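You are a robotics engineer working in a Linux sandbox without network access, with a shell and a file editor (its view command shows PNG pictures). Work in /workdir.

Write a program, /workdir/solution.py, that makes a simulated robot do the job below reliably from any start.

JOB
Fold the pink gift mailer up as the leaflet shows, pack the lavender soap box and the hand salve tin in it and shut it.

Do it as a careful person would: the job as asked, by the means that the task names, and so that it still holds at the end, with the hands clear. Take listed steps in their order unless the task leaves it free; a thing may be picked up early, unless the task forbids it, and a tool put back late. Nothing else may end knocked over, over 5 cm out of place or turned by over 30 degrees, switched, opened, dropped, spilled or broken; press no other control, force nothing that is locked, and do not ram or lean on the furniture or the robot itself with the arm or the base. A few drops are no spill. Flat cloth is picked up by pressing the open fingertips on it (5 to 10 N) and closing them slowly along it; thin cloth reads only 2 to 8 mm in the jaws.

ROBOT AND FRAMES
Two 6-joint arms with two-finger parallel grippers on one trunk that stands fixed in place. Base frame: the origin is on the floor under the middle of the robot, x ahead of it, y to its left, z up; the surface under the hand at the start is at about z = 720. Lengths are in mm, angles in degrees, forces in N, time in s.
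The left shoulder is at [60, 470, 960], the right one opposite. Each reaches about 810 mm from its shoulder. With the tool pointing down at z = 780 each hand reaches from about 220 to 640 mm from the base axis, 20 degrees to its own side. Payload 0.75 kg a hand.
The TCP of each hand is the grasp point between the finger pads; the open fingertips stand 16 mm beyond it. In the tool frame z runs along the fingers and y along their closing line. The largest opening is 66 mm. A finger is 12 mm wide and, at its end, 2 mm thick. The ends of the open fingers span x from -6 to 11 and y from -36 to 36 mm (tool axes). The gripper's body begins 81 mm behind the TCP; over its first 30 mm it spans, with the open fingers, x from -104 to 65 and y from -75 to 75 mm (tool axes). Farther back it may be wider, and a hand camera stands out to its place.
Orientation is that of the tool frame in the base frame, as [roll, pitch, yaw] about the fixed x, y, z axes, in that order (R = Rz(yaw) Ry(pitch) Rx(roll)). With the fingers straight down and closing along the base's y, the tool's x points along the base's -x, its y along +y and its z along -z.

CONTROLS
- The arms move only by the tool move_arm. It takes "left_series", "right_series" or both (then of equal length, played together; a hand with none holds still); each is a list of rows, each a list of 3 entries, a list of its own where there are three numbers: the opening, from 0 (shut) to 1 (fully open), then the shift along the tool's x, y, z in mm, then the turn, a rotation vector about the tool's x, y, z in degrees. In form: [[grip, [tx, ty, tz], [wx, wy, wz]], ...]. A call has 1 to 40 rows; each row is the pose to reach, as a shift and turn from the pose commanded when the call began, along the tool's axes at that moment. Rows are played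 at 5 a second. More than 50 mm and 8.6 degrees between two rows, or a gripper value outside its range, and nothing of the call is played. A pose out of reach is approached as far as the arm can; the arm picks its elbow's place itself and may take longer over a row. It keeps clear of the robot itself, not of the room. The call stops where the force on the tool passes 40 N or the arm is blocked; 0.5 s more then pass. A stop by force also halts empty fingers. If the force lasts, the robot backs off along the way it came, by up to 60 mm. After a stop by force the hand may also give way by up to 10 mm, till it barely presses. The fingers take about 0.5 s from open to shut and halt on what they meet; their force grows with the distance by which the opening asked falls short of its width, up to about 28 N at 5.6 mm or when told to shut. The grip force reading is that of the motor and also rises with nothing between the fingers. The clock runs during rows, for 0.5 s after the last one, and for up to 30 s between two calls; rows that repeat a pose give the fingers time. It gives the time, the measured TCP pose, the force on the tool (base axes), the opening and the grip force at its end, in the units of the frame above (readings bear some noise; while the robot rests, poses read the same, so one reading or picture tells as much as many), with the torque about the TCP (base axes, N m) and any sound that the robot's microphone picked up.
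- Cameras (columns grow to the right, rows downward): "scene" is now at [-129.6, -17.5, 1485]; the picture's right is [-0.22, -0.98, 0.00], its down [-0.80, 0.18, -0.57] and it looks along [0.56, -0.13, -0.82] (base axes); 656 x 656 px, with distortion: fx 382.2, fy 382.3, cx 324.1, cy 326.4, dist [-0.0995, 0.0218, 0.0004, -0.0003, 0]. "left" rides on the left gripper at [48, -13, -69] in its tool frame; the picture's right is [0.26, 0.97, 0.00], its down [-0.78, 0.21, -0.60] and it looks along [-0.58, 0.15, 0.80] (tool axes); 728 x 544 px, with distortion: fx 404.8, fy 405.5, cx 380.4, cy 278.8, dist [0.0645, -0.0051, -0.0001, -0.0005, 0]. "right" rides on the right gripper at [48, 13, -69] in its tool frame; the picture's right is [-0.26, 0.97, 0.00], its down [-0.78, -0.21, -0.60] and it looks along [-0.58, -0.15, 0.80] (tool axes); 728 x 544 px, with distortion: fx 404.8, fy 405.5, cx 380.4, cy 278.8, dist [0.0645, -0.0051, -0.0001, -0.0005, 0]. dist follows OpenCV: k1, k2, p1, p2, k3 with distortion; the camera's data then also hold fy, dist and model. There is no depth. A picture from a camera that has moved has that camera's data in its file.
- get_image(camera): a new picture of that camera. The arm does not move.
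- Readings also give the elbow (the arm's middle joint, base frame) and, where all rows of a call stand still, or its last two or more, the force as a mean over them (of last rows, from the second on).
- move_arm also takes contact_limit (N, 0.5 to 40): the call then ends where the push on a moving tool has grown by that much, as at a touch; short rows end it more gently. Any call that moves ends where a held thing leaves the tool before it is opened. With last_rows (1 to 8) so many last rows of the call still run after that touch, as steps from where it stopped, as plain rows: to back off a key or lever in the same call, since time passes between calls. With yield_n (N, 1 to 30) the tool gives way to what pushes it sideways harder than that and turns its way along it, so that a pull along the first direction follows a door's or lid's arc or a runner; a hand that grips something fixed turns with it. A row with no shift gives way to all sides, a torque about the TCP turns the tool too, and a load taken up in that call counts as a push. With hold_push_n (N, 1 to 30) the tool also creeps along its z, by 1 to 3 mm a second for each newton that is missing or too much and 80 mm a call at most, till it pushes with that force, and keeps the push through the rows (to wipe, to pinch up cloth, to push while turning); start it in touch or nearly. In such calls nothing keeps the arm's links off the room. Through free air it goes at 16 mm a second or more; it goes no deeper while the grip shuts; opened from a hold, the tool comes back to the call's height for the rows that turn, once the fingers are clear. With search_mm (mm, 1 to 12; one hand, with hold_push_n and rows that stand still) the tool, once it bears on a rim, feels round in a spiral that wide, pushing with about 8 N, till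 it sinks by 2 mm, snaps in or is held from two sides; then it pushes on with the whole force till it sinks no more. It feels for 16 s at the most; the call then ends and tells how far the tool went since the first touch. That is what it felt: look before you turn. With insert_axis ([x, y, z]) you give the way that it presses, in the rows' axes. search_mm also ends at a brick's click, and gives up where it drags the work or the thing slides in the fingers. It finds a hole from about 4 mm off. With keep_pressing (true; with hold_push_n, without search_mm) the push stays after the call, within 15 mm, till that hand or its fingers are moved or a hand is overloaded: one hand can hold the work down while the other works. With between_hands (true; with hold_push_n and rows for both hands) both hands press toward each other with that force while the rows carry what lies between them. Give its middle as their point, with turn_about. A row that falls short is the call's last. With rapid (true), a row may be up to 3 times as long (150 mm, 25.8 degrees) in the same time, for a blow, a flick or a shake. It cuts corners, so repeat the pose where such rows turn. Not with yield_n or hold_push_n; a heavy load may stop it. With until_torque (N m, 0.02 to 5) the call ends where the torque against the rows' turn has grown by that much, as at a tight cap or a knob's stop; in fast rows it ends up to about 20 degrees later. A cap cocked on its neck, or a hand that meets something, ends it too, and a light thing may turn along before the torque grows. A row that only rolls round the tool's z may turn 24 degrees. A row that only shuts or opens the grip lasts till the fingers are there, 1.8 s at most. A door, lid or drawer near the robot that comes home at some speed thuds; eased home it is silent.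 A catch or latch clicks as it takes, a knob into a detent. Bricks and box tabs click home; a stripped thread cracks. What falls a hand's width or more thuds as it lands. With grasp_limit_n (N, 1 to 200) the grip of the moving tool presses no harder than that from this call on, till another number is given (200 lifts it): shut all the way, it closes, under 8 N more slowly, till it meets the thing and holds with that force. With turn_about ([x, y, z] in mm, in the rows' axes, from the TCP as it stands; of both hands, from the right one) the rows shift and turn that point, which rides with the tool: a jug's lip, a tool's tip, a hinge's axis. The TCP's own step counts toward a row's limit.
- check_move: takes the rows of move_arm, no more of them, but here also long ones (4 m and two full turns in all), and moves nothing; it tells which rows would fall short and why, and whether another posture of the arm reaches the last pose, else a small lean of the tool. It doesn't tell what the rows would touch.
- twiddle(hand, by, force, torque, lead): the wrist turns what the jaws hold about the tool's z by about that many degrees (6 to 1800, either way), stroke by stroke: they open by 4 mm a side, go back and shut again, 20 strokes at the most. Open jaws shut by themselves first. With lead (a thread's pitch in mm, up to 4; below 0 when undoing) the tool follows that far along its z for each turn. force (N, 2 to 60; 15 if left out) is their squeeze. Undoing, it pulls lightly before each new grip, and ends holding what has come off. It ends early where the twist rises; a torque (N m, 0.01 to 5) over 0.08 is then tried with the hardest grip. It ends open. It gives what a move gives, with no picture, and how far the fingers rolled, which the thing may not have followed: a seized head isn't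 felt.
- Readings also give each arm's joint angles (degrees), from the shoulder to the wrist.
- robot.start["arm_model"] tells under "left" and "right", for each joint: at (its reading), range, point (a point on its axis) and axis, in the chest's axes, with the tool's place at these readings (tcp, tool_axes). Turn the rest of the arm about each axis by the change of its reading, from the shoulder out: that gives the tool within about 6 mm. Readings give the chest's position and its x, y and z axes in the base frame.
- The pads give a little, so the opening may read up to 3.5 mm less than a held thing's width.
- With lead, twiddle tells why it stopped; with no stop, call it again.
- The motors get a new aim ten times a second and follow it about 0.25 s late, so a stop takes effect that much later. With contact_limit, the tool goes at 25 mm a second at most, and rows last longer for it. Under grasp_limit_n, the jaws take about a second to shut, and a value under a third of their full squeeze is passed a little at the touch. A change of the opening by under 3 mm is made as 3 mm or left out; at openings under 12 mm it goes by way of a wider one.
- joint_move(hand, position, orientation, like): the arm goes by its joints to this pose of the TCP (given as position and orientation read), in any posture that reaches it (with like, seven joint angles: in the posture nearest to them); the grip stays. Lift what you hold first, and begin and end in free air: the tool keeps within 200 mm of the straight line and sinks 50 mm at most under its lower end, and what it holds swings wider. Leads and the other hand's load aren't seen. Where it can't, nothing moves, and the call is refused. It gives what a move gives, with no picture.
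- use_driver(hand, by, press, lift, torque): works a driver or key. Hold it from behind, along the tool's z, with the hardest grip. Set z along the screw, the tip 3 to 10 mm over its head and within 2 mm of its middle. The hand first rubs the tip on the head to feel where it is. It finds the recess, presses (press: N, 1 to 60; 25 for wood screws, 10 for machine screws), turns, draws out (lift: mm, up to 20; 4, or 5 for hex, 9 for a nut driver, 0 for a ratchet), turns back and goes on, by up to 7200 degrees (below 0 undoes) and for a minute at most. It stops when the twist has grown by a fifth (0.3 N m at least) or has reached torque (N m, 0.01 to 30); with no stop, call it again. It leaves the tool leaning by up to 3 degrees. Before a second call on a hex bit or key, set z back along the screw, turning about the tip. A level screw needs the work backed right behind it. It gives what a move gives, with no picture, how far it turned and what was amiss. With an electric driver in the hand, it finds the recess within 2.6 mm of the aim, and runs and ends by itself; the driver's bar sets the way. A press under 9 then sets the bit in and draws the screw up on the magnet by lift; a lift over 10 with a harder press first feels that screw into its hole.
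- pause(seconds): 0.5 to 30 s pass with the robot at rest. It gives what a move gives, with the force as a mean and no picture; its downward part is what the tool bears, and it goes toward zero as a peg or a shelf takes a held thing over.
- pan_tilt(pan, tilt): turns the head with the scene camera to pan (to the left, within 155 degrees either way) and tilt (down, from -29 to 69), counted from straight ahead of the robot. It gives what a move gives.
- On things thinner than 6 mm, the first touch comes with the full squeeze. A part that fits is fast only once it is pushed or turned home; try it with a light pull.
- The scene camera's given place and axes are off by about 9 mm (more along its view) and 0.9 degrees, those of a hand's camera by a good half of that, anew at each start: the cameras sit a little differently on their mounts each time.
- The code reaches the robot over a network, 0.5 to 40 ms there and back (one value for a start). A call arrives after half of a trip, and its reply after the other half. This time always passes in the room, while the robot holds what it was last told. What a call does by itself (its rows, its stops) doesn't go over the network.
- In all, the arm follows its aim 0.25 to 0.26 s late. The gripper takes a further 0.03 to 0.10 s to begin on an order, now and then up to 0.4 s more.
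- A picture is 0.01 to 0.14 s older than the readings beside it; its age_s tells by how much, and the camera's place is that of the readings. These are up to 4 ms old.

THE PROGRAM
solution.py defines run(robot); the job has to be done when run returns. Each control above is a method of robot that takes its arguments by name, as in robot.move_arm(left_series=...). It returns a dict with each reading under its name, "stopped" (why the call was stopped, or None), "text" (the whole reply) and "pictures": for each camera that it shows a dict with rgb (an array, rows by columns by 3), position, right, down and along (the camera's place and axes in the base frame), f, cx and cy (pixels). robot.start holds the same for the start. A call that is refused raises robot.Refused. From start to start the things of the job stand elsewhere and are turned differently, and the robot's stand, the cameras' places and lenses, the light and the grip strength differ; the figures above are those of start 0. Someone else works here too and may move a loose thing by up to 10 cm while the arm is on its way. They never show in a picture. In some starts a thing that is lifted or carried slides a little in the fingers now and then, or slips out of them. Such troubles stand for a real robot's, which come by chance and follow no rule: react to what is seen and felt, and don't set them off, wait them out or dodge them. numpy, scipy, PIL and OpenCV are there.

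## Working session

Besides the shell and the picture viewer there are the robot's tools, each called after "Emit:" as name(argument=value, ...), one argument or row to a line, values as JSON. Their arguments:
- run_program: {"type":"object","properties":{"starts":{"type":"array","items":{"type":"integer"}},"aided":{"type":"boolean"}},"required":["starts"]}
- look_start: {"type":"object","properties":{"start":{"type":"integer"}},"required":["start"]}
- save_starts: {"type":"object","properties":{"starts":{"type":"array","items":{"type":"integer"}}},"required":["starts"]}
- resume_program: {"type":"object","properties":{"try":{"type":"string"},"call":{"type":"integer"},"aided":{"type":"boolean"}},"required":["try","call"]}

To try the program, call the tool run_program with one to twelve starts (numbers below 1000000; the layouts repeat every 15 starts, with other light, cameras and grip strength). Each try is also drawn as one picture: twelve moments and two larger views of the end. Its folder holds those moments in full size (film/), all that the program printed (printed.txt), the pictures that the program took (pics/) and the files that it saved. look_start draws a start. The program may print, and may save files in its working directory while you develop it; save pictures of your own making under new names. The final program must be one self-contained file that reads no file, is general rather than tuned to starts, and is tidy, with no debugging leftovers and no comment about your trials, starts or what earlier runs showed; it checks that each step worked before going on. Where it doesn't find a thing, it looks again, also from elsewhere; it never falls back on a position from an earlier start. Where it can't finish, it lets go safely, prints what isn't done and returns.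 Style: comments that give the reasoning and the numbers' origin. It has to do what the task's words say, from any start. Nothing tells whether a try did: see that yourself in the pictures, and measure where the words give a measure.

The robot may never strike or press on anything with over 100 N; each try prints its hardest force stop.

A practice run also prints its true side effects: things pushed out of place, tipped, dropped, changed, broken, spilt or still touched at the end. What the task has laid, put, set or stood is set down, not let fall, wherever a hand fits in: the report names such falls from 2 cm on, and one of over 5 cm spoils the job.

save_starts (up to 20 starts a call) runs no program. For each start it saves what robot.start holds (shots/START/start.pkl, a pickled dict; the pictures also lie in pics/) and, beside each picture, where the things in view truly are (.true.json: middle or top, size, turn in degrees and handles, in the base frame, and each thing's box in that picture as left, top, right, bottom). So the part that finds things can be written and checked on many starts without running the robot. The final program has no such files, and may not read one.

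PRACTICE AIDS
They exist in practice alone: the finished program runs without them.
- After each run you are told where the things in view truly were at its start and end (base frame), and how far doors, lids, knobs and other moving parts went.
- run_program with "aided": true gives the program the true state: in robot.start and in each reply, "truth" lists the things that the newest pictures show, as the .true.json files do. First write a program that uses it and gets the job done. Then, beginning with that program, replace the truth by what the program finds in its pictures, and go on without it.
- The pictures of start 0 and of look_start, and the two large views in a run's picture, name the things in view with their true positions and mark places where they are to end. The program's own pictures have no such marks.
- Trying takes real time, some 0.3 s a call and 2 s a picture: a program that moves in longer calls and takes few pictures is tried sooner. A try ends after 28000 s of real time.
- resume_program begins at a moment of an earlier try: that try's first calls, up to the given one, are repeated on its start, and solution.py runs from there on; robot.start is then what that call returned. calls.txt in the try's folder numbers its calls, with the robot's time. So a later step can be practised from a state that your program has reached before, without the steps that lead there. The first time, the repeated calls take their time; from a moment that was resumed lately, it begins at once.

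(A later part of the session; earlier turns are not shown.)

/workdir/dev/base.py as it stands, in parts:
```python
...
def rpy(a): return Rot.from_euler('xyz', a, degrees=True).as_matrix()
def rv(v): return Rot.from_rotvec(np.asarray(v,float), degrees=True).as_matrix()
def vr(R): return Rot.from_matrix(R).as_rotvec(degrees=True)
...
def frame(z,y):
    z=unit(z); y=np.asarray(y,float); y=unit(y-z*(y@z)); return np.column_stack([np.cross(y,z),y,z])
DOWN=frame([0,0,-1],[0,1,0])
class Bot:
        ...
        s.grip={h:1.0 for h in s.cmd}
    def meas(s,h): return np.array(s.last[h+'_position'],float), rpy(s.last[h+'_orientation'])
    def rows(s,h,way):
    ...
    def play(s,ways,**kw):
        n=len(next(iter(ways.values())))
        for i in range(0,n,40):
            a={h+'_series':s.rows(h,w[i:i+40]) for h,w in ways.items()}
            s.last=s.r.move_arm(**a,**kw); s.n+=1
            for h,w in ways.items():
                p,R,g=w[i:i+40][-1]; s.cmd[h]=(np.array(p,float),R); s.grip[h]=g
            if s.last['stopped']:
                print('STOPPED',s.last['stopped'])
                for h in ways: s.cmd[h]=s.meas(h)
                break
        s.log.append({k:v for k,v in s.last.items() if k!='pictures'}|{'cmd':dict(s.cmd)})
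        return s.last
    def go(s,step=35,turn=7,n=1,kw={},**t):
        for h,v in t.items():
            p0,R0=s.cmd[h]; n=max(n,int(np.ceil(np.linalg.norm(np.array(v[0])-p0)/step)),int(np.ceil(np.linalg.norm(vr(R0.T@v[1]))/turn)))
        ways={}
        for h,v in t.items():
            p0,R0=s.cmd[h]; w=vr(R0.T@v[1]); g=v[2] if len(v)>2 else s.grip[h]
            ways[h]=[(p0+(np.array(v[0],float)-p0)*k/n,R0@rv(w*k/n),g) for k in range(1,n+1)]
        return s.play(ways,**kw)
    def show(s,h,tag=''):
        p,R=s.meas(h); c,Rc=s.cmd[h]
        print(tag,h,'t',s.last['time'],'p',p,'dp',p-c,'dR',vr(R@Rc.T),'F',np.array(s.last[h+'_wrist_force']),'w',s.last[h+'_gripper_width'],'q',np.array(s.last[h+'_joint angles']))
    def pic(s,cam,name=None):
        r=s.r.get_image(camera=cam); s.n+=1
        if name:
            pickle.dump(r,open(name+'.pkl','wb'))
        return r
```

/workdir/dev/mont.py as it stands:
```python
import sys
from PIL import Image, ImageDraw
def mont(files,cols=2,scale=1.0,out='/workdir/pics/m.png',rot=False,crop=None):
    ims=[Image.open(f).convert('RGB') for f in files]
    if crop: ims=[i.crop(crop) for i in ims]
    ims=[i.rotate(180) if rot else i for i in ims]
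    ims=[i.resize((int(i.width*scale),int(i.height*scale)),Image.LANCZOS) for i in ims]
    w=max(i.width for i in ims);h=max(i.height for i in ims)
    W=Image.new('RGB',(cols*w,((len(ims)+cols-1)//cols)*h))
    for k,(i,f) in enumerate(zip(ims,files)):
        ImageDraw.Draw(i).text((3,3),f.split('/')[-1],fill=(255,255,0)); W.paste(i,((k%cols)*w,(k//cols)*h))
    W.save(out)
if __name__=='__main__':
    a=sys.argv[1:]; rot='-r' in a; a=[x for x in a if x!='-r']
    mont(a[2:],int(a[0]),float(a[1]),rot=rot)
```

View /workdir/pics/m.png

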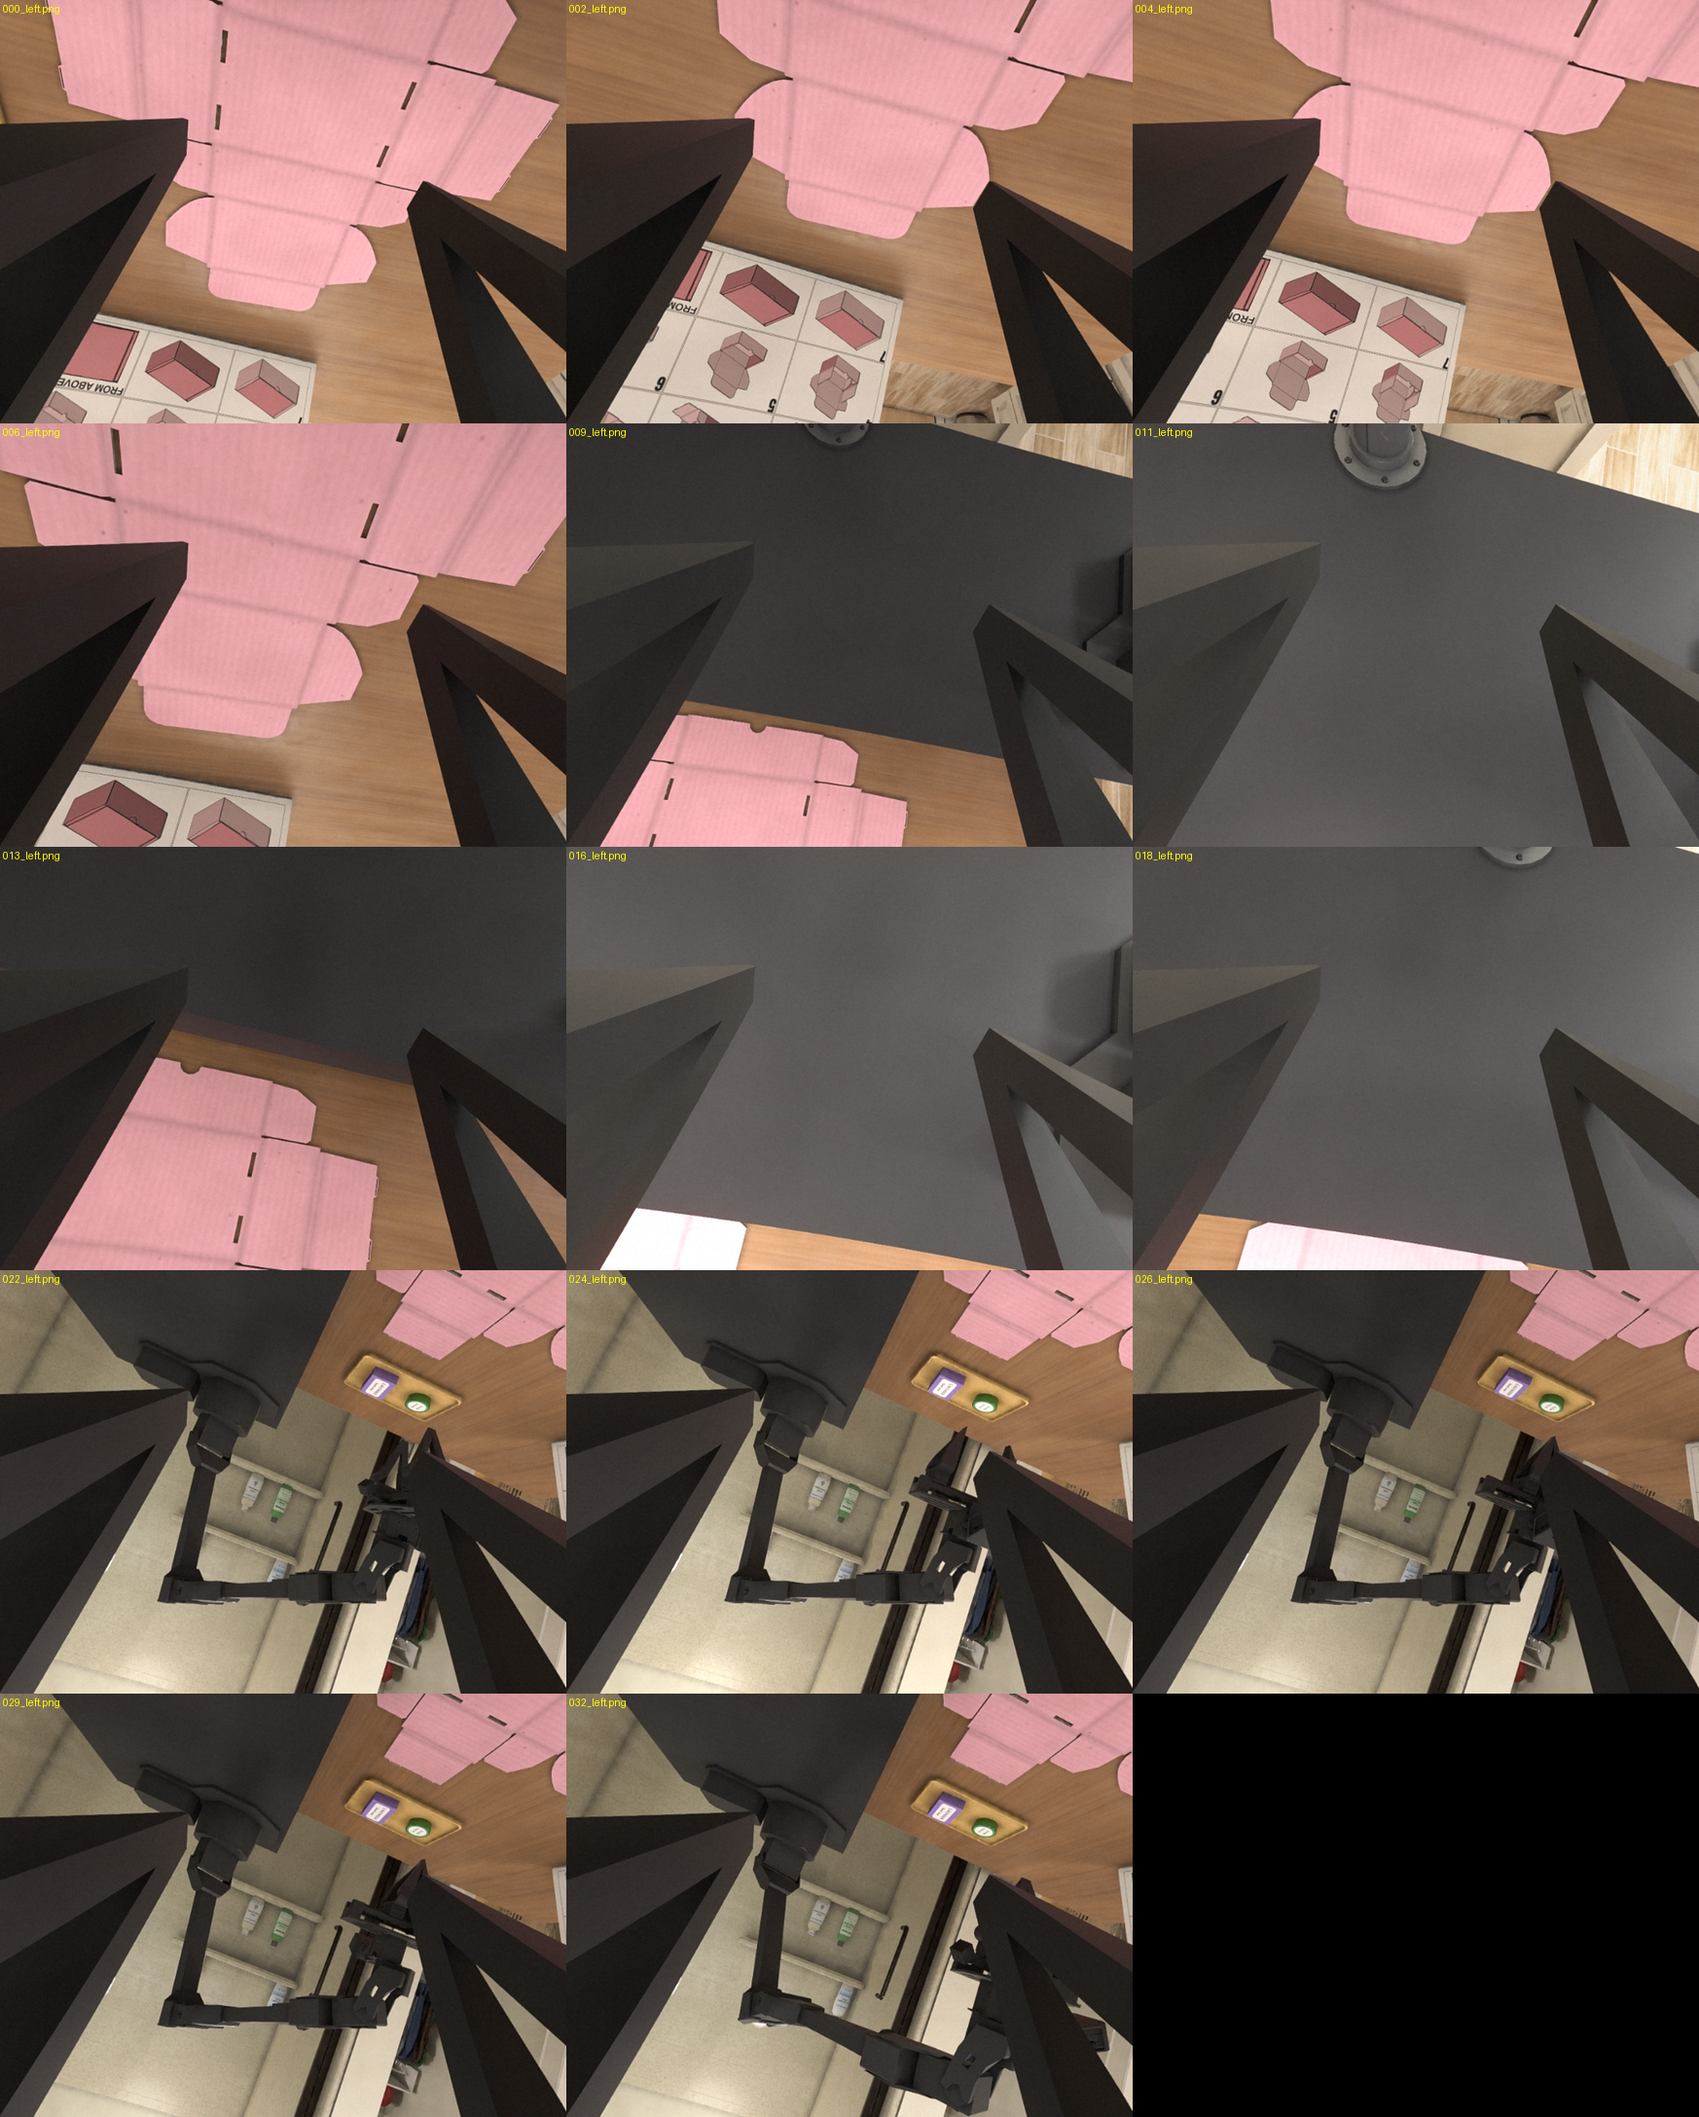

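```bash
cd /workdir; cat > dev/kin.py <<'EOF'
SIDE={'left':1.0,'right':-1.0}
def _r(ax,a):
    c,s=np.cos(np.radians(a)),np.sin(np.radians(a))
    if ax=='x': return np.array([[1,0,0],[0,c,-s],[0,s,c]])
    if ax=='y': return np.array([[c,0,s],[0,1,0],[-s,0,c]])
    return np.array([[c,-s,0],[s,c,0],[0,0,1]])
TOOL=np.array([[0,0,1],[0,1,0],[-1,0,0]],float)
def fk(h,q,full=False):
    s=SIDE[h]; q1,q2,q4,q5,q6,q7=q
    S=np.array([60,470*s,960.0]); R1=_r('z',-s*q1); R2=R1@_r('y',q2); E=S+R2@[60,0,300]
    R3=R2@_r('y',q4); W=E+R3@[300,0,0]; R4=R3@_r('x',-s*q5); R5=R4@_r('y',q6); R6=R5@_r('x',-s*q7)
    p=W+R6@[199.8,0,0]
    if full: return p,R6@TOOL,(S,E,W),(R1,R2,R3,R4,R5,R6)
    return p,R6@TOOL
LIM=np.array([[-175,175],[-104,70],[2,178],[-175,175],[-105,126],[-175,175]])
def ik(h,p,R,near=None):
    s=SIDE[h]; S=np.array([60,470*s,960.0]); W=np.asarray(p,float)-199.8*R[:,2]; d=W-S
    q1=-s*np.degrees(np.arctan2(d[1],d[0])); r=np.hypot(d[0],d[1]); D=np.linalg.norm(d); L=np.hypot(300,60)
    if D>L+300: return None
    a=np.degrees(np.arccos((L*L+D*D-9e4)/(2*L*D))); e=np.degrees(np.arccos((L*L+9e4-D*D)/(2*L*300)))
    q2=90-np.degrees(np.arctan2(d[2],r))-a-11.31; q4=101.31-e
    q4=90-e+11.31+0
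    q4=(180-e)-90+11.31
    R3=_r('z',-s*q1)@_r('y',q2+q4); M=R3.T@R@TOOL.T
    a5,a6,a7=Rot.from_matrix(M).as_euler('XYX',degrees=True)
    wrap=lambda x:(x+180)%360-180
    c=[np.array([q1,q2,q4,-s*a5,a6,-s*a7]),np.array([q1,q2,q4,wrap(-s*a5+180),-a6,wrap(-s*a7+180)])]
    if near is None: return c[0]
    return min(c,key=lambda q:np.abs(q-near).sum())
def q6(r,h): return np.array(r[h+'_joint angles'],float)[[0,1,3,4,5,6]]
EOF
python3 - <<'EOF'
exec(open('/workdir/dev/base.py').read());exec(open('/workdir/dev/kin.py').read())
import json
for i in [0,1,11]:
    s=pickle.load(open(f'shots/{i}/start.pkl','rb'))
    for h in SIDE:
        q=np.array(s['arm_model'][h]['at'])[[0,1,3,4,5,6]];p,R=fk(h,q); print(h,p-s[h+'_position'],vr(R@rpy(s[h+'_orientation']).T),ik(h,p,R)-q)
p,R=fk('left',[65.9, 34.7, 64.1, -46.8, 66.5, 79.2]);print(p,Rot.from_matrix(R).as_euler('xyz',degrees=True))
from collections import defaultdict
D=defaultdict(list)
for i in range(15):
    T={}
    for c in ['scene','left','right']:
        for t in json.load(open(f'shots/{i}/pics/000_{c}.true.json'))['things']: T[t['name']]=t
    m=T['pink gift mailer']; a=np.radians(m['yaw']); R=np.array([[np.cos(a),np.sin(a),0],[-np.sin(a),np.cos(a),0],[0,0,1]])
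    for k,t in T.items():
        if 'mailer ' in k and 'pivot' in t:
            f=lambda p:R@(np.array(p)-m['centre'])
            v=np.r_[f(t['centre'])[:2],f(t['pivot'])[:2],f(t['handles'][0])[:2] if 'handles' in t else [0,0]]
            if 'left' in k: v[::2]*=-1
            if 'front ear' in k: v[1::2]*=-1
            D[k.replace('left ','').replace('right ','').replace('pink gift mailer ','')].append(v)
for k,v in D.items(): print(k,len(v),np.mean(v,0).round(2).tolist())
EOF
```

```text
left [-196.   422.9 -121.7] [81.6 37.9  0. ] [ 0. -0.  0. -0. -0.  0.]
right [-463.6  -86.2 -118.6] [-16.4  88.6  -0. ] [-180.    15.    -6.1 -180.     0.     0. ]
left [-202.1  429.  -114.7] [81.4 38.4 -0. ] [ 0. -0.  0.  0.  0. -0.]
right [-401.2 -209.9 -133.8] [-41.7  79.8   0. ] [-180.    17.    -1.6 -180.    -0.    -0. ]
left [-532.7   -1.6  -52.3] [-0.3 90.  -0.1] [ 0. -0.  0.  0.  0. -0.]
right [-483.6 -262.6  -29.8] [-42.9  79.1   0. ] [-180.    26.5  -49.9 -180.     0.     0. ]
[197.5 489.8 816.5] [108.1 -16.7 154.3]
front wall 15 [-0.12, -90.04, -0.08, -58.93, 0.0, 0.0]
outer wall 29 [124.95, 0.08, 93.24, 0.05, 0.0, 0.0]
back wall 15 [0.19, 90.67, 0.18, 59.24, 0.0, 0.0]
wall top 27 [159.91, 0.12, 156.31, 0.14, 0.0, 0.0]
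back ear 27 [116.2, 89.27, 89.79, 91.35, 136.96, 85.41]
inner wall 12 [194.06, 0.0, 163.1, 0.17, 217.44, 0.17]
front ear 19 [116.01, 89.08, 89.72, 91.19, 136.78, 85.22]
lid 13 [0.39, 179.69, 0.23, 122.1, 0.0, 0.0]
lid wing 8 [105.03, 180.5, 81.7, 177.98, 127.64, 192.55]
tuck flap 1 [-0.97, 264.33, -0.8, 236.6, -0.77, 284.45]
```

```bash
cd /workdir; python3 - <<'EOF'
s=open('dev/kin.py').read()
s=s.replace("R3=R2@_r('y',q4);","R3=R2@_r('y',q4-90);").replace("_r('y',q2+q4)","_r('y',q2+q4-90)")
s=s.replace("; q4=101.31-e\n    q4=90-e+11.31+0\n    q4=(180-e)-90+11.31","; q4=191.31-e")
open('dev/kin.py','w').write(s)
exec(open('/workdir/dev/base.py').read());exec(open('/workdir/dev/kin.py').read())
for i in [0,1,11]:
    s=pickle.load(open(f'shots/{i}/start.pkl','rb'))
    for h in SIDE:
        q=np.array(s['arm_model'][h]['at'])[[0,1,3,4,5,6]];p,R=fk(h,q); print(h,p-s[h+'_position'],vr(R@rpy(s[h+'_orientation']).T),ik(h,p,R)-q)
p,R=fk('left',[65.9, 34.7, 64.1, -46.8, 66.5, 79.2]);print(p,Rot.from_matrix(R).as_euler('xyz',degrees=True))
print("want [416.8, -1.3, 990.5] [179.3, 47.1, 179.2]")
EOF
```

```text
left [ 0.1 -0.3 -0.4] [-0.  0. -0.] [ 0. -0.  0. -0. -0.  0.]
right [0.2 0.1 0.2] [0.  0.1 0. ] [-0. -0.  0.  0. -0. -0.]
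left [ 0.  -0.5 -0.4] [ 0.   0.1 -0.1] [ 0. -0.  0. -0.  0.  0.]
right [0.2 0.1 0.2] [-0.   0.1  0. ] [ 0. -0.  0.  0.  0.  0.]
left [ 0.4  0.  -0.1] [ 0.  0. -0.] [ 0. -0.  0.  0.  0.  0.]
right [0.2 0.3 0.1] [-0.   0.   0.1] [-0. -0.  0. -0.  0. -0.]
[417.2  -1.4 990.5] [179.3  47.  179.2]
want [416.8, -1.3, 990.5] [179.3, 47.1, 179.2]
```

```bash
cd /workdir; python3 - <<'EOF'
s=open('dev/base.py').read()
s=s.replace("""        for i in range(0,n,40):
            a=""","""        for h,w in ways.items():
            for p,R,g in w:
                q=ik(h,p,R,q6(s.last,h))
                if q is None or (q<LIM[:,0]).any() or (q>LIM[:,1]).any(): raise RuntimeError(f'unreachable {h} {p} {q}')
        for i in range(0,n,40):
            a=""")
s=s.replace("s.last=s.r.move_arm(**a,**kw); s.n+=1","""s.last=s.r.move_arm(**a,**kw); s.n+=1
            for l in s.last['text'].split('\\n'):
                if not l.startswith(('time','left_','right_','chest','head','left joints','right joints')): print('   MSG',s.n,l)""")
s=s.replace("""        if name:
            pickle.dump(r,open(name+'.pkl','wb'))""","""        pickle.dump({'pic':r['pictures'][cam],'truth':r.get('truth'),'last':{k:v for k,v in s.last.items() if k not in('pictures','truth')},'cmd':dict(s.cmd),'cam':cam},open(f'p{s.n:03d}_{cam}.pkl','wb'))""")
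open('dev/base.py','w').write(s)
EOF
cat > dev/e1.py <<'EOF'
def run(robot):
    b=Bot(robot)
    b.go(left=([330,300,950],DOWN),right=([330,-300,950],DOWN)); b.show('left'); b.show('right')
    for i in range(3):
        b.go(left=([330,300,950],DOWN),n=2); b.show('left'); b.show('right')
    for d in (1,2,3,4,6,8,12,8,6,4,2,0,-2,-4,-8):
        b.go(left=([330+d,300,950],DOWN)); b.show('left',d)
    for d in (2,4,6,8,12,8,6,4,2,0,-2,-4,-8):
        b.go(left=([330,300,950+d],DOWN)); b.show('left',d)
    b.show('right')
    b.go(right=([330,-400,1000],DOWN))
    b.go(left=([520,40,920],frame([0.42,-0.15,-0.92],[0.2,1,0]))); b.show('left')
    b.pic('left')
    b.go(left=([480,-10,950],frame([0.45,-0.3,-0.92],[0.2,1,0]))); b.show('left')
    b.pic('left')
    for p,T in (([330,60,980],frame([-0.3,-0.3,-0.9],[0,1,0])),([300,100,860],frame([-0.3,0,-0.9],[0,1,0])),([400,130,850],DOWN),([280,0,870],frame([0,-0.3,-0.9],[0,1,0])),([280,180,800],DOWN),([290,60,790],rv([0,0,170])@DOWN),([350,60,900],rv([0,0,170])@DOWN),([350,160,900],rv([0,0,90])@DOWN),([350,160,900],rv([0,0,0])@DOWN),([350,200,900],rv([0,0,-90])@DOWN)):
        try:
            b.go(left=(p,T)); b.pic('left'); b.show('left')
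        except RuntimeError as e: print(e)
    R=rv([0,0,-90])@DOWN
    b.go(left=([330,130,880],rv([-35,0,0])@R),right=([330,-110,860],DOWN))
    b.pic('left');b.show('left');b.show('right')
    b.go(right=([330,-110,860],rv([0,0,90])@DOWN))
    b.pic('left');b.show('right')
    b.go(right=([330,-110,860],rv([0,0,90])@DOWN,0),n=4)
    b.pic('left');b.show('right');b.pic('right')
    b.go(right=([330,-110,860],DOWN,0),n=4)
    b.pic('left');b.show('right')
    b.go(right=([330,-110,860],rv([0,0,-90])@DOWN,1),n=4)
    b.pic('left');b.show('right')
EOF
cat dev/base.py dev/kin.py dev/e1.py > solution.py
```

```text
(no output)
```

Emit:
run_program(
  starts=[12],
  aided=true,
)

```text
start 12: the program ran to its end; ended at 62 s after 64 calls; force stops 0; side effects: none; picture: runs/005_start12/film.png
truly, at the start (base frame, mm): pink gift mailer middle [321.0, -16.0, 721.0], turned -89.0 degrees; lavender soap box middle [329.0, -363.0, 733.0], turned -86.0 degrees; pink gift mailer inside top [325.0, -16.0, 723.0], turned -89.0 degrees; hand salve tin middle [422.0, -363.0, 732.0], turned -90.0 degrees; pink gift mailer front wall middle [231.0, -18.0, 721.0], turned to 0.0 degrees (shut 90.0, open 0.0); pink gift mailer right front ear middle [233.0, -134.0, 721.0], turned to -0.0 degrees (shut 90.0, open 0.0); pink gift mailer right outer wall middle [322.0, -141.0, 721.0], turned to -0.0 degrees (shut 90.0, open 0.0); pink gift mailer back wall middle [411.0, -15.0, 721.0], turned to -0.0 degrees (shut 90.0, open 0.0); pink gift mailer left front ear middle [230.0, 99.0, 721.0], turned to -0.0 degrees (shut 90.0, open 0.0); pink gift mailer right wall top middle [323.0, -176.0, 721.0], turned to 0.0 degrees (shut 90.0, open 0.0); pink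 gift mailer left outer wall middle [319.0, 109.0, 721.0], turned to -0.0 degrees (shut 90.0, open 0.0); pink gift mailer right back ear middle [411.0, -131.0, 721.0], turned to 0.0 degrees (shut 90.0, open 0.0); outer shower door middle [168.0, -645.0, 944.0], slid to 0.0 (shut 0.0, open 580.0); bamboo gift tray middle [374.0, -363.0, 725.0], turned -90.0 degrees; pink gift mailer right inner wall middle [323.0, -210.0, 721.0], turned to 0.0 degrees (shut 90.0, open 0.0); pink gift mailer left wall top middle [319.0, 144.0, 721.0], turned to 0.0 degrees (shut 90.0, open 0.0)
truly, at the end (base frame, mm): pink gift mailer middle [321.0, -16.0, 721.0], turned -89.0 degrees; lavender soap box middle [329.0, -363.0, 733.0], turned -86.0 degrees; pink gift mailer inside top [325.0, -16.0, 723.0], turned -89.0 degrees; hand salve tin middle [422.0, -363.0, 732.0], turned -90.0 degrees; pink gift mailer right outer wall middle [322.0, -141.0, 721.0], turned to -0.0 degrees (shut 90.0, open 0.0); pink gift mailer right wall top middle [323.0, -176.0, 721.0], turned to 0.0 degrees (shut 90.0, open 0.0); pink gift mailer right back ear middle [411.0, -131.0, 721.0], turned to 0.0 degrees (shut 90.0, open 0.0); pink gift mailer right front ear middle [233.0, -134.0, 721.0], turned to -0.0 degrees (shut 90.0, open 0.0); pink gift mailer left wall top middle [319.0, 144.0, 721.0], turned to 0.0 degrees (shut 90.0, open 0.0); pink gift mailer right inner wall middle [323.0, -210.0, 721.0], turned to 0.0 degrees (shut 90.0, open 0.0); pink gift mailer left outer wall middle [319.0, 109.0, 721.0], turned to -0.0 degrees (shut 90.0, open 0.0); pink gift mailer left inner wall middle [318.0, 178.0, 721.0], turned to 0.0 degrees (shut 90.0, open 0.0); pink gift mailer left back ear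 middle [408.0, 101.0, 721.0], turned to 0.0 degrees (shut 90.0, open 0.0); pink gift mailer back wall middle [411.0, -15.0, 721.0], turned to -0.0 degrees (shut 90.0, open 0.0); pink gift mailer front wall middle [231.0, -18.0, 721.0], turned to 0.0 degrees (shut 90.0, open 0.0); pink gift mailer left front ear middle [230.0, 99.0, 721.0], turned to -0.0 degrees (shut 90.0, open 0.0)
truly, parts that move: pink gift mailer front wall turns from 90 (shut) to 0 (open) degrees: 0 at the start, 0 to 0 on the way, 0 at the end; pink gift mailer right front ear turns from 90 (shut) to 0 (open) degrees: -0 at the start, -0 to -0 on the way, -0 at the end; pink gift mailer right outer wall turns from 90 (shut) to 0 (open) degrees: -0 at the start, -0 to -0 on the way, -0 at the end; pink gift mailer back wall turns from 90 (shut) to 0 (open) degrees: -0 at the start, -0 to -0 on the way, -0 at the end; pink gift mailer left front ear turns from 90 (shut) to 0 (open) degrees: -0 at the start, -0 to -0 on the way, -0 at the end; pink gift mailer right wall top turns from 90 (shut) to 0 (open) degrees: 0 at the start, 0 to 0 on the way, 0 at the end; pink gift mailer left outer wall turns from 90 (shut) to 0 (open) degrees: -0 at the start, -0 to -0 on the way, -0 at the end; pink gift mailer right back ear turns from 90 (shut) to 0 (open) degrees: 0 at the start, 0 to 0 on the way, 0 at the end
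5.4  -0.2  68.3  31.6]
 left t 29.6 p [519.5  42.4 920.8] dp [-0.5  2.4  0.8] dR [-0.4  0.8  0.5] F [-3.7  4.1 -0.5] w 66.0 q [ 46.3  44.1   0.   52.  -12.2  61.4  38.5]
 left t 30.7 p [480.6  -9.5 938.2] dp [  0.6   0.5 -11.8] dR [0.7 0.8 0. ] F [ 5.4 -4.7 -0.3] w 66.0 q [ 51.5  42.2   0.   53.6 -10.6  56.5  41. ]
 left t 32.7 p [332.   57.  975.1] dp [ 2.  -3.  -4.9] dR [ 0.2 -0.  -0.6] F [ 3.2 -3.8 -0.4] w 66.0 q [46.8 27.   0.  71.5 25.4 82.  45.4]
 left t 34.0 p [300.1  96.9 866.6] dp [ 0.1 -3.1  6.6] dR [-1.2 -0.1  0. ] F [ 1.2 -0.3  1.2] w 66.0 q [50.6 31.3  0.  84.2 15.3 75.9 45.1]
 left t 35.2 p [397.  130.5 853.6] dp [-3.   0.5  3.6] dR [-0.6  0.6  0. ] F [-3.6  1.3  0.5] w 66.0 q [44.9 31.7  0.  84.1  0.9 64.3 44.4]
 left t 36.9 p [278.9   1.6 863.9] dp [-1.1  1.6 -6.1] dR [ 0.7  0.1 -0.5] F [ 2.6 -3.7 -1. ] w 66.0 q [61.6 29.   0.  88.7 11.7 47.3 54.3]
 left t 38.7 p [278.2 176.6 799.2] dp [-1.8 -3.4 -0.8] dR [-0.4  0.2  0.4] F [ 2.1 -2.6 -1.8] w 66.0 q [ 53.1  20.7   0.  116.7   0.7  42.4  53. ]
unreachable left [287.2  93.6 792.8] [  58.9   31.7   97.9   -0.    50.4 -178.7]
unreachable left [330.4  93.6 872. ] [ 54.3  27.5  87.5  -0.   65.  176.7]
 left t 41.9 p [345.5 160.4 896. ] dp [-4.5  0.4 -4. ] dR [ 0.   0.8 -0.7] F [-0.6  1.9 -1.6] w 66.0 q [ 47.1  18.7   0.   96.9   0.7  64.9 136. ]
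 left t 45.0 p [346.7 159.6 897.2] dp [-3.3 -0.4 -2.8] dR [-0.1  0.5  0.5] F [-0.3 -0.4 -0.7] w 66.0 q [47.  18.6  0.  96.7  0.5 64.9 47.2]
 left t 48.3 p [349.5 197.7 896.8] dp [-0.5 -2.3 -3.2] dR [-0.3  0.6  0.3] F [ 3.5 -2.2  0.7] w 66.0 q [ 42.9  14.5   0.  103.1   0.7  62.7 -47.2]
 left t 50.9 p [329.6 126.8 886.5] dp [-0.4 -3.2  6.5] dR [-1.  -0.3 -0.4] F [ 0.1 -1.8  0.7] w 66.0 q [ 40.   12.2   0.  117.8  49.9  36.  -88.4]
 right t 50.9 p [ 330.7 -115.   857.8] dp [ 0.7 -5.  -2.2] dR [-0.7  0.2  0.2] F [-1.8 -3.  -0.6] w 66.0 q [52.8 26.3  0.  92.7 -0.3 61.7 52.6]
 right t 54.1 p [ 331.3 -113.9  857.9] dp [ 1.3 -3.9 -2.1] dR [-0.7 -0.1 -0.8] F [-0.1 -1.7  0.1] w 66.0 q [ 52.9  26.4   0.   92.3  -0.6  61.8 -36. ]
 right t 55.8 p [ 330.9 -113.5  858. ] dp [ 0.9 -3.5 -2. ] dR [-0.7  0.1 -0.5] F [-0.9 -2.7  0.6] w 0.0 q [ 52.9  26.5   0.   92.3  -0.5  61.9 -36.4]
 right t 59.0 p [ 331.6 -113.4  858. ] dp [ 1.6 -3.4 -2. ] dR [-0.7 -0.1  0.4] F [-0.4 -1.7  0.8] w 0.0 q [53.  26.5  0.  92.2 -0.6 61.8 52.8]
 right t 62.2 p [ 331.1 -113.3  858.1] dp [ 1.1 -3.3 -1.9] dR [-0.9  0.1  0.5] F [-1.5 -3.4  0.7] w 66.0 q [ 53.   26.5   0.   92.2  -0.5  62.  142.6]
```

```bash
cd /workdir; head -42 runs/005_start12/printed.txt | cut -c1-170; ls runs/005_start12/pics/*.png runs/005_start12/*.pkl | xargs -n1 basename | tr '\n' ' '; python3 dev/mont.py -r 2 1.0 $(ls runs/005_start12/pics/*_left.png | sed -n '2,3p')
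```

```text
 left t 2.6 p [330.  300.2 948.2] dp [ 0.   0.2 -1.8] dR [-0.6  0.2  0.4] F [ 2.6 -2.   0.3] w 66.0 q [ 31.8  -3.4   0.  115.9   0.7  67.4  31.9]
 right t 2.6 p [ 328.9 -304.4  949.1] dp [-1.1 -4.4 -0.9] dR [-0.5  0.6  0.3] F [-2.  -1.5  0. ] w 66.0 q [ 31.7  -3.5   0.  115.9  -0.2  68.4  31.5]
 left t 3.5 p [329.6 300.4 948. ] dp [-0.4  0.4 -2. ] dR [-0.6  0.3  0.3] F [ 3.1 -2.2  0. ] w 66.0 q [ 31.8  -3.5   0.  116.1   0.7  67.4  31.8]
 right t 3.5 p [ 329.4 -304.1  948.7] dp [-0.6 -4.1 -1.3] dR [-0.5  0.6  0.2] F [-2.8 -2.4 -0.4] w 66.0 q [ 31.7  -3.4   0.  115.8  -0.2  68.3  31.5]
 left t 4.4 p [329.5 300.5 948. ] dp [-0.5  0.5 -2. ] dR [-0.6  0.3  0.3] F [ 2.6 -1.9 -0.1] w 66.0 q [ 31.8  -3.5   0.  116.1   0.7  67.4  31.8]
 right t 4.4 p [ 329.5 -304.   948.9] dp [-0.5 -4.  -1.1] dR [-0.5  0.5  0.2] F [-1.5 -2.4 -0.2] w 66.0 q [ 31.8  -3.4   0.  115.8  -0.2  68.3  31.5]
 left t 5.3 p [329.4 300.5 948. ] dp [-0.6  0.5 -2. ] dR [-0.6  0.3  0.3] F [ 2.2 -1.4 -0.7] w 66.0 q [ 31.8  -3.5   0.  116.1   0.7  67.4  31.7]
 right t 5.3 p [ 329.6 -303.9  949. ] dp [-0.4 -3.9 -1. ] dR [-0.5  0.5  0.2] F [-2.8 -2.2 -0.7] w 66.0 q [ 31.8  -3.4   0.  115.8  -0.2  68.3  31.6]
1 left t 6.1 p [329.3 300.6 948. ] dp [-1.7  0.6 -2. ] dR [-0.6  0.3  0.3] F [ 1.2 -1.3 -0.3] w 66.0 q [ 31.8  -3.5   0.  116.1   0.7  67.4  31.7]
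2 left t 6.8 p [329.4 300.5 948.1] dp [-2.6  0.5 -1.9] dR [-0.6  0.3  0.3] F [ 0.2 -0.5 -0.5] w 66.0 q [ 31.8  -3.5   0.  116.1   0.7  67.4  31.7]
3 left t 7.5 p [329.5 300.6 948.2] dp [-3.5  0.6 -1.8] dR [-0.6  0.3  0.2] F [-1.1  0.2 -0.7] w 66.0 q [ 31.7  -3.5   0.  116.1   0.7  67.4  31.6]
4 left t 8.2 p [329.6 300.6 948.3] dp [-4.4  0.6 -1.7] dR [-0.6  0.2  0.2] F [-1.4 -0.5 -0.3] w 66.0 q [ 31.7  -3.5   0.  116.1   0.7  67.4  31.6]
6 left t 9.0 p [330.9 300.2 949.4] dp [-5.1  0.2 -0.6] dR [-0.7  0.1  0.1] F [-2.8  2.1 -1.1] w 66.0 q [ 31.7  -3.5   0.  115.8   0.7  67.4  31.5]
8 left t 9.7 p [332.9 300.5 949.4] dp [-5.1  0.5 -0.6] dR [-0.7  0.1  0.2] F [-3.   1.8 -1.2] w 66.0 q [ 31.4  -3.2   0.  115.5   0.7  67.5  31.3]
12 left t 10.4 p [337.4 300.7 949.2] dp [-4.6  0.7 -0.8] dR [-0.7  0.1  0.2] F [-3.3  1.1 -1. ] w 66.0 q [ 31.   -2.5   0.  114.8   0.7  67.5  30.9]
8 left t 11.1 p [337.5 300.7 949.1] dp [-0.5  0.7 -0.9] dR [-0.7  0.2  0.2] F [-0.2 -0.2 -0.3] w 66.0 q [ 31.   -2.4   0.  114.7   0.7  67.6  30.9]
6 left t 11.9 p [337.4 300.6 949. ] dp [ 1.4  0.6 -1. ] dR [-0.7  0.2  0.2] F [ 2.8 -1.  -0.3] w 66.0 q [ 31.   -2.4   0.  114.7   0.7  67.6  30.9]
4 left t 12.6 p [335.  300.3 949. ] dp [ 1.   0.3 -1. ] dR [-0.6  0.2  0.1] F [ 3.  -1.8  0.6] w 66.0 q [ 31.3  -2.8   0.  115.1   0.7  67.6  31.1]
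2 left t 13.3 p [333.5 300.6 947.9] dp [ 1.5  0.6 -2.1] dR [-0.6  0.3  0.1] F [ 3.  -1.8  1.1] w 66.0 q [ 31.3  -2.9   0.  115.4   0.7  67.5  31.1]
0 left t 14.0 p [331.4 300.1 949.1] dp [ 1.4  0.1 -0.9] dR [-0.7  0.2  0.1] F [ 3.4 -0.3  0.5] w 66.0 q [ 31.6  -3.3   0.  115.7   0.7  67.4  31.4]
-2 left t 14.8 p [328.8 299.8 948.3] dp [ 0.8 -0.2 -1.7] dR [-0.6  0.3  0.1] F [ 3.  -0.6  0.7] w 66.0 q [ 31.9  -3.6   0.  116.1   0.7  67.4  31.7]
-4 left t 15.5 p [327.7 300.4 948.8] dp [ 1.7  0.4 -1.2] dR [-0.6  0.2  0.1] F [ 3.  -0.7  0.2] w 66.0 q [ 31.9  -3.9   0.  116.4   0.7  67.4  31.8]
-8 left t 16.2 p [322.6 300.3 949.4] dp [ 0.6  0.3 -0.6] dR [-0.6  0.2  0.2] F [ 3.  -2.3  0.9] w 66.0 q [ 32.4  -4.7   0.  117.2   0.7  67.4  32.3]
2 left t 16.9 p [324.7 299.3 951.3] dp [-5.3 -0.7 -0.7] dR [-0.7  0.1  0.2] F [-2.4  0.8 -1.1] w 66.0 q [ 32.4  -4.5   0.  116.6   0.7  67.6  32.3]
4 left t 17.6 p [325.7 300.3 952.8] dp [-4.3  0.3 -1.2] dR [-0.7  0.1  0.2] F [-2.3  1.5 -1.2] w 66.0 q [ 32.1  -4.5   0.  116.3   0.7  68.   32. ]
6 left t 18.4 p [326.4 300.1 954.2] dp [-3.6  0.1 -1.8] dR [-0.7  0.1  0.2] F [-2.1  1.7 -1.3] w 66.0 q [ 32.1  -4.5   0.  116.    0.8  68.3  32. ]
8 left t 19.1 p [325.8 300.3 955.4] dp [-4.2  0.3 -2.6] dR [-0.6  0.4  0.2] F [-1.3  0.2 -1.1] w 66.0 q [ 32.1  -4.5   0.  115.7   0.8  68.8  32. ]
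12 left t 19.8 p [325.3 300.5 957.1] dp [-4.7  0.5 -4.9] dR [-0.4  0.7  0.2] F [-1.2  0.1 -1.6] w 66.0 q [ 32.1  -4.5   0.  115.4   0.8  69.6  32. ]
8 left t 20.6 p [326.8 299.6 957.2] dp [-3.2 -0.4 -0.8] dR [-0.7  0.2  0.2] F [-0.5 -0.5  0.5] w 66.0 q [ 32.1  -4.5   0.  115.3   0.8  69.   32. ]
6 left t 21.3 p [328.1 298.9 957.3] dp [-1.9 -1.1  1.3] dR [-0.9 -0.1  0.2] F [ 0.8 -0.7  1.3] w 66.0 q [ 32.1  -4.5   0.  115.3   0.8  68.6  32. ]
4 left t 22.0 p [329.2 298.2 957. ] dp [-0.8 -1.8  3. ] dR [-1.1 -0.4  0.2] F [ 1.1 -1.   0.9] w 66.0 q [ 32.1  -4.5   0.  115.4   0.8  68.2  32. ]
2 left t 22.7 p [329.4 298.4 955.3] dp [-0.6 -1.6  3.3] dR [-1.1 -0.5  0.3] F [1.  0.1 0.7] w 66.0 q [ 32.1  -4.4   0.  115.6   0.8  67.8  32. ]
0 left t 23.4 p [329.3 298.4 953.9] dp [-0.7 -1.6  3.9] dR [-1.1 -0.5  0.3] F [ 0.4 -0.3  1.3] w 66.0 q [ 32.1  -4.3   0.  115.9   0.8  67.5  32. ]
-2 left t 24.2 p [329.2 298.5 952.1] dp [-0.8 -1.5  4.1] dR [-1.1 -0.5  0.3] F [-0.6 -0.7  1.7] w 66.0 q [ 32.1  -4.2   0.  116.1   0.8  67.2  32. ]
-4 left t 24.9 p [329.4 298.3 949.9] dp [-0.6 -1.7  3.9] dR [-1.1 -0.5  0.3] F [-0.2 -0.2  0.7] w 66.0 q [ 32.1  -4.    0.  116.3   0.8  66.7  32. ]
-8 left t 25.6 p [330.3 297.9 946.1] dp [ 0.3 -2.1  4.1] dR [-1.1 -0.5  0.3] F [ 1.1 -0.3  1.7] w 66.0 q [ 32.1  -3.6   0.  116.6   0.8  66.   32. ]
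 right t 25.6 p [ 331.2 -302.1  950. ] dp [ 1.2 -2.1  0. ] dR [-0.4  0.2  0.3] F [-0.6 -1.1  0.7] w 66.0 q [ 31.9  -3.2   0.  115.4  -0.2  68.3  31.6]
 left t 29.6 p [519.5  42.4 920.8] dp [-0.5  2.4  0.8] dR [-0.4  0.8  0.5] F [-3.7  4.1 -0.5] w 66.0 q [ 46.3  44.1   0.   52.  -12.2  61.4  38.5]
 left t 30.7 p [480.6  -9.5 938.2] dp [  0.6   0.5 -11.8] dR [0.7 0.8 0. ] F [ 5.4 -4.7 -0.3] w 66.0 q [ 51.5  42.2   0.   53.6 -10.6  56.5  41. ]
 left t 32.7 p [332.   57.  975.1] dp [ 2.  -3.  -4.9] dR [ 0.2 -0.  -0.6] F [ 3.2 -3.8 -0.4] w 66.0 q [46.8 27.   0.  71.5 25.4 82.  45.4]
 left t 34.0 p [300.1  96.9 866.6] dp [ 0.1 -3.1  6.6] dR [-1.2 -0.1  0. ] F [ 1.2 -0.3  1.2] w 66.0 q [50.6 31.3  0.  84.2 15.3 75.9 45.1]
 left t 35.2 p [397.  130.5 853.6] dp [-3.   0.5  3.6] dR [-0.6  0.6  0. ] F [-3.6  1.3  0.5] w 66.0 q [44.9 31.7  0.  84.1  0.9 64.3 44.4]
p035_left.pkl p037_left.pkl p039_left.pkl p041_left.pkl p043_left.pkl p045_left.pkl p047_left.pkl p049_left.pkl p051_left.pkl p053_left.pkl p055_left.pkl p057_left.pkl p059_left.pkl p060_right.pkl p062_left.pkl p064_left.pkl 000_left.png 000_right.png 000_scene.png 040_left.png 043_left.png 045_left.png 047_left.png 049_left.png 052_left.png 054_left.png 056_left.png 059_left.png 061_left.png 064_left.png 066_left.png 068_left.png 069_right.png 072_left.png 074_left.png 
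```

View /workdir/pics/m.png

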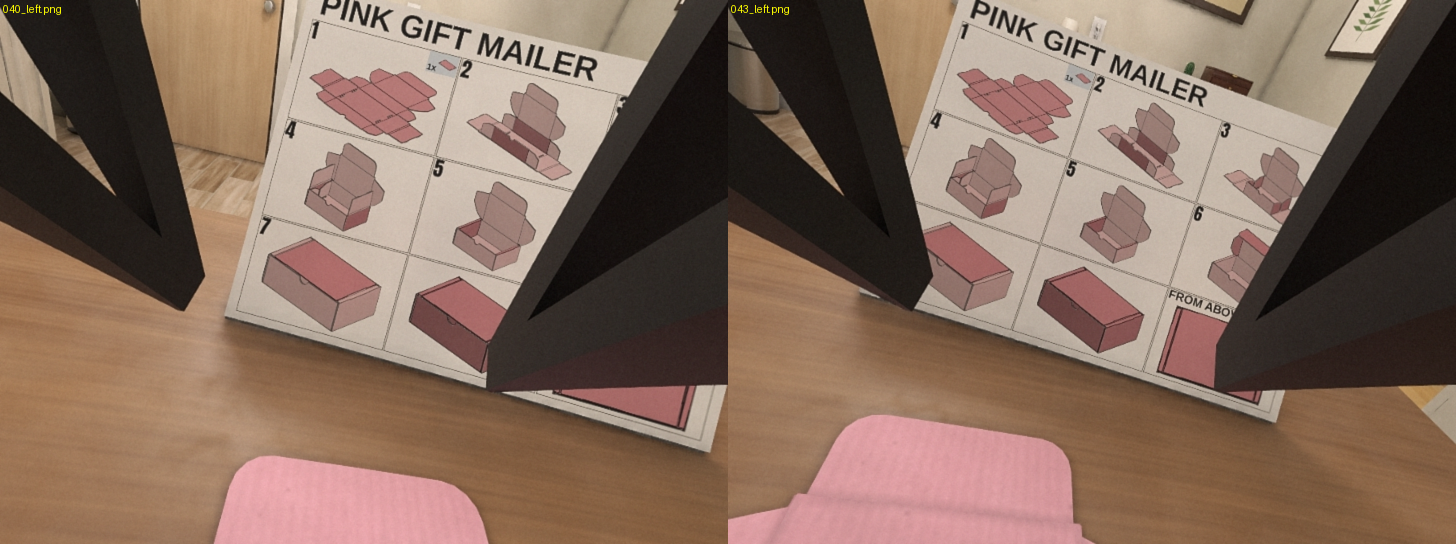

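```bash
cd /workdir; python3 dev/mont.py -r 3 0.85 runs/005_start12/pics/0{64,66,68,72,74}_left.png runs/005_start12/pics/069_right.png
```

```text
(no output)
```

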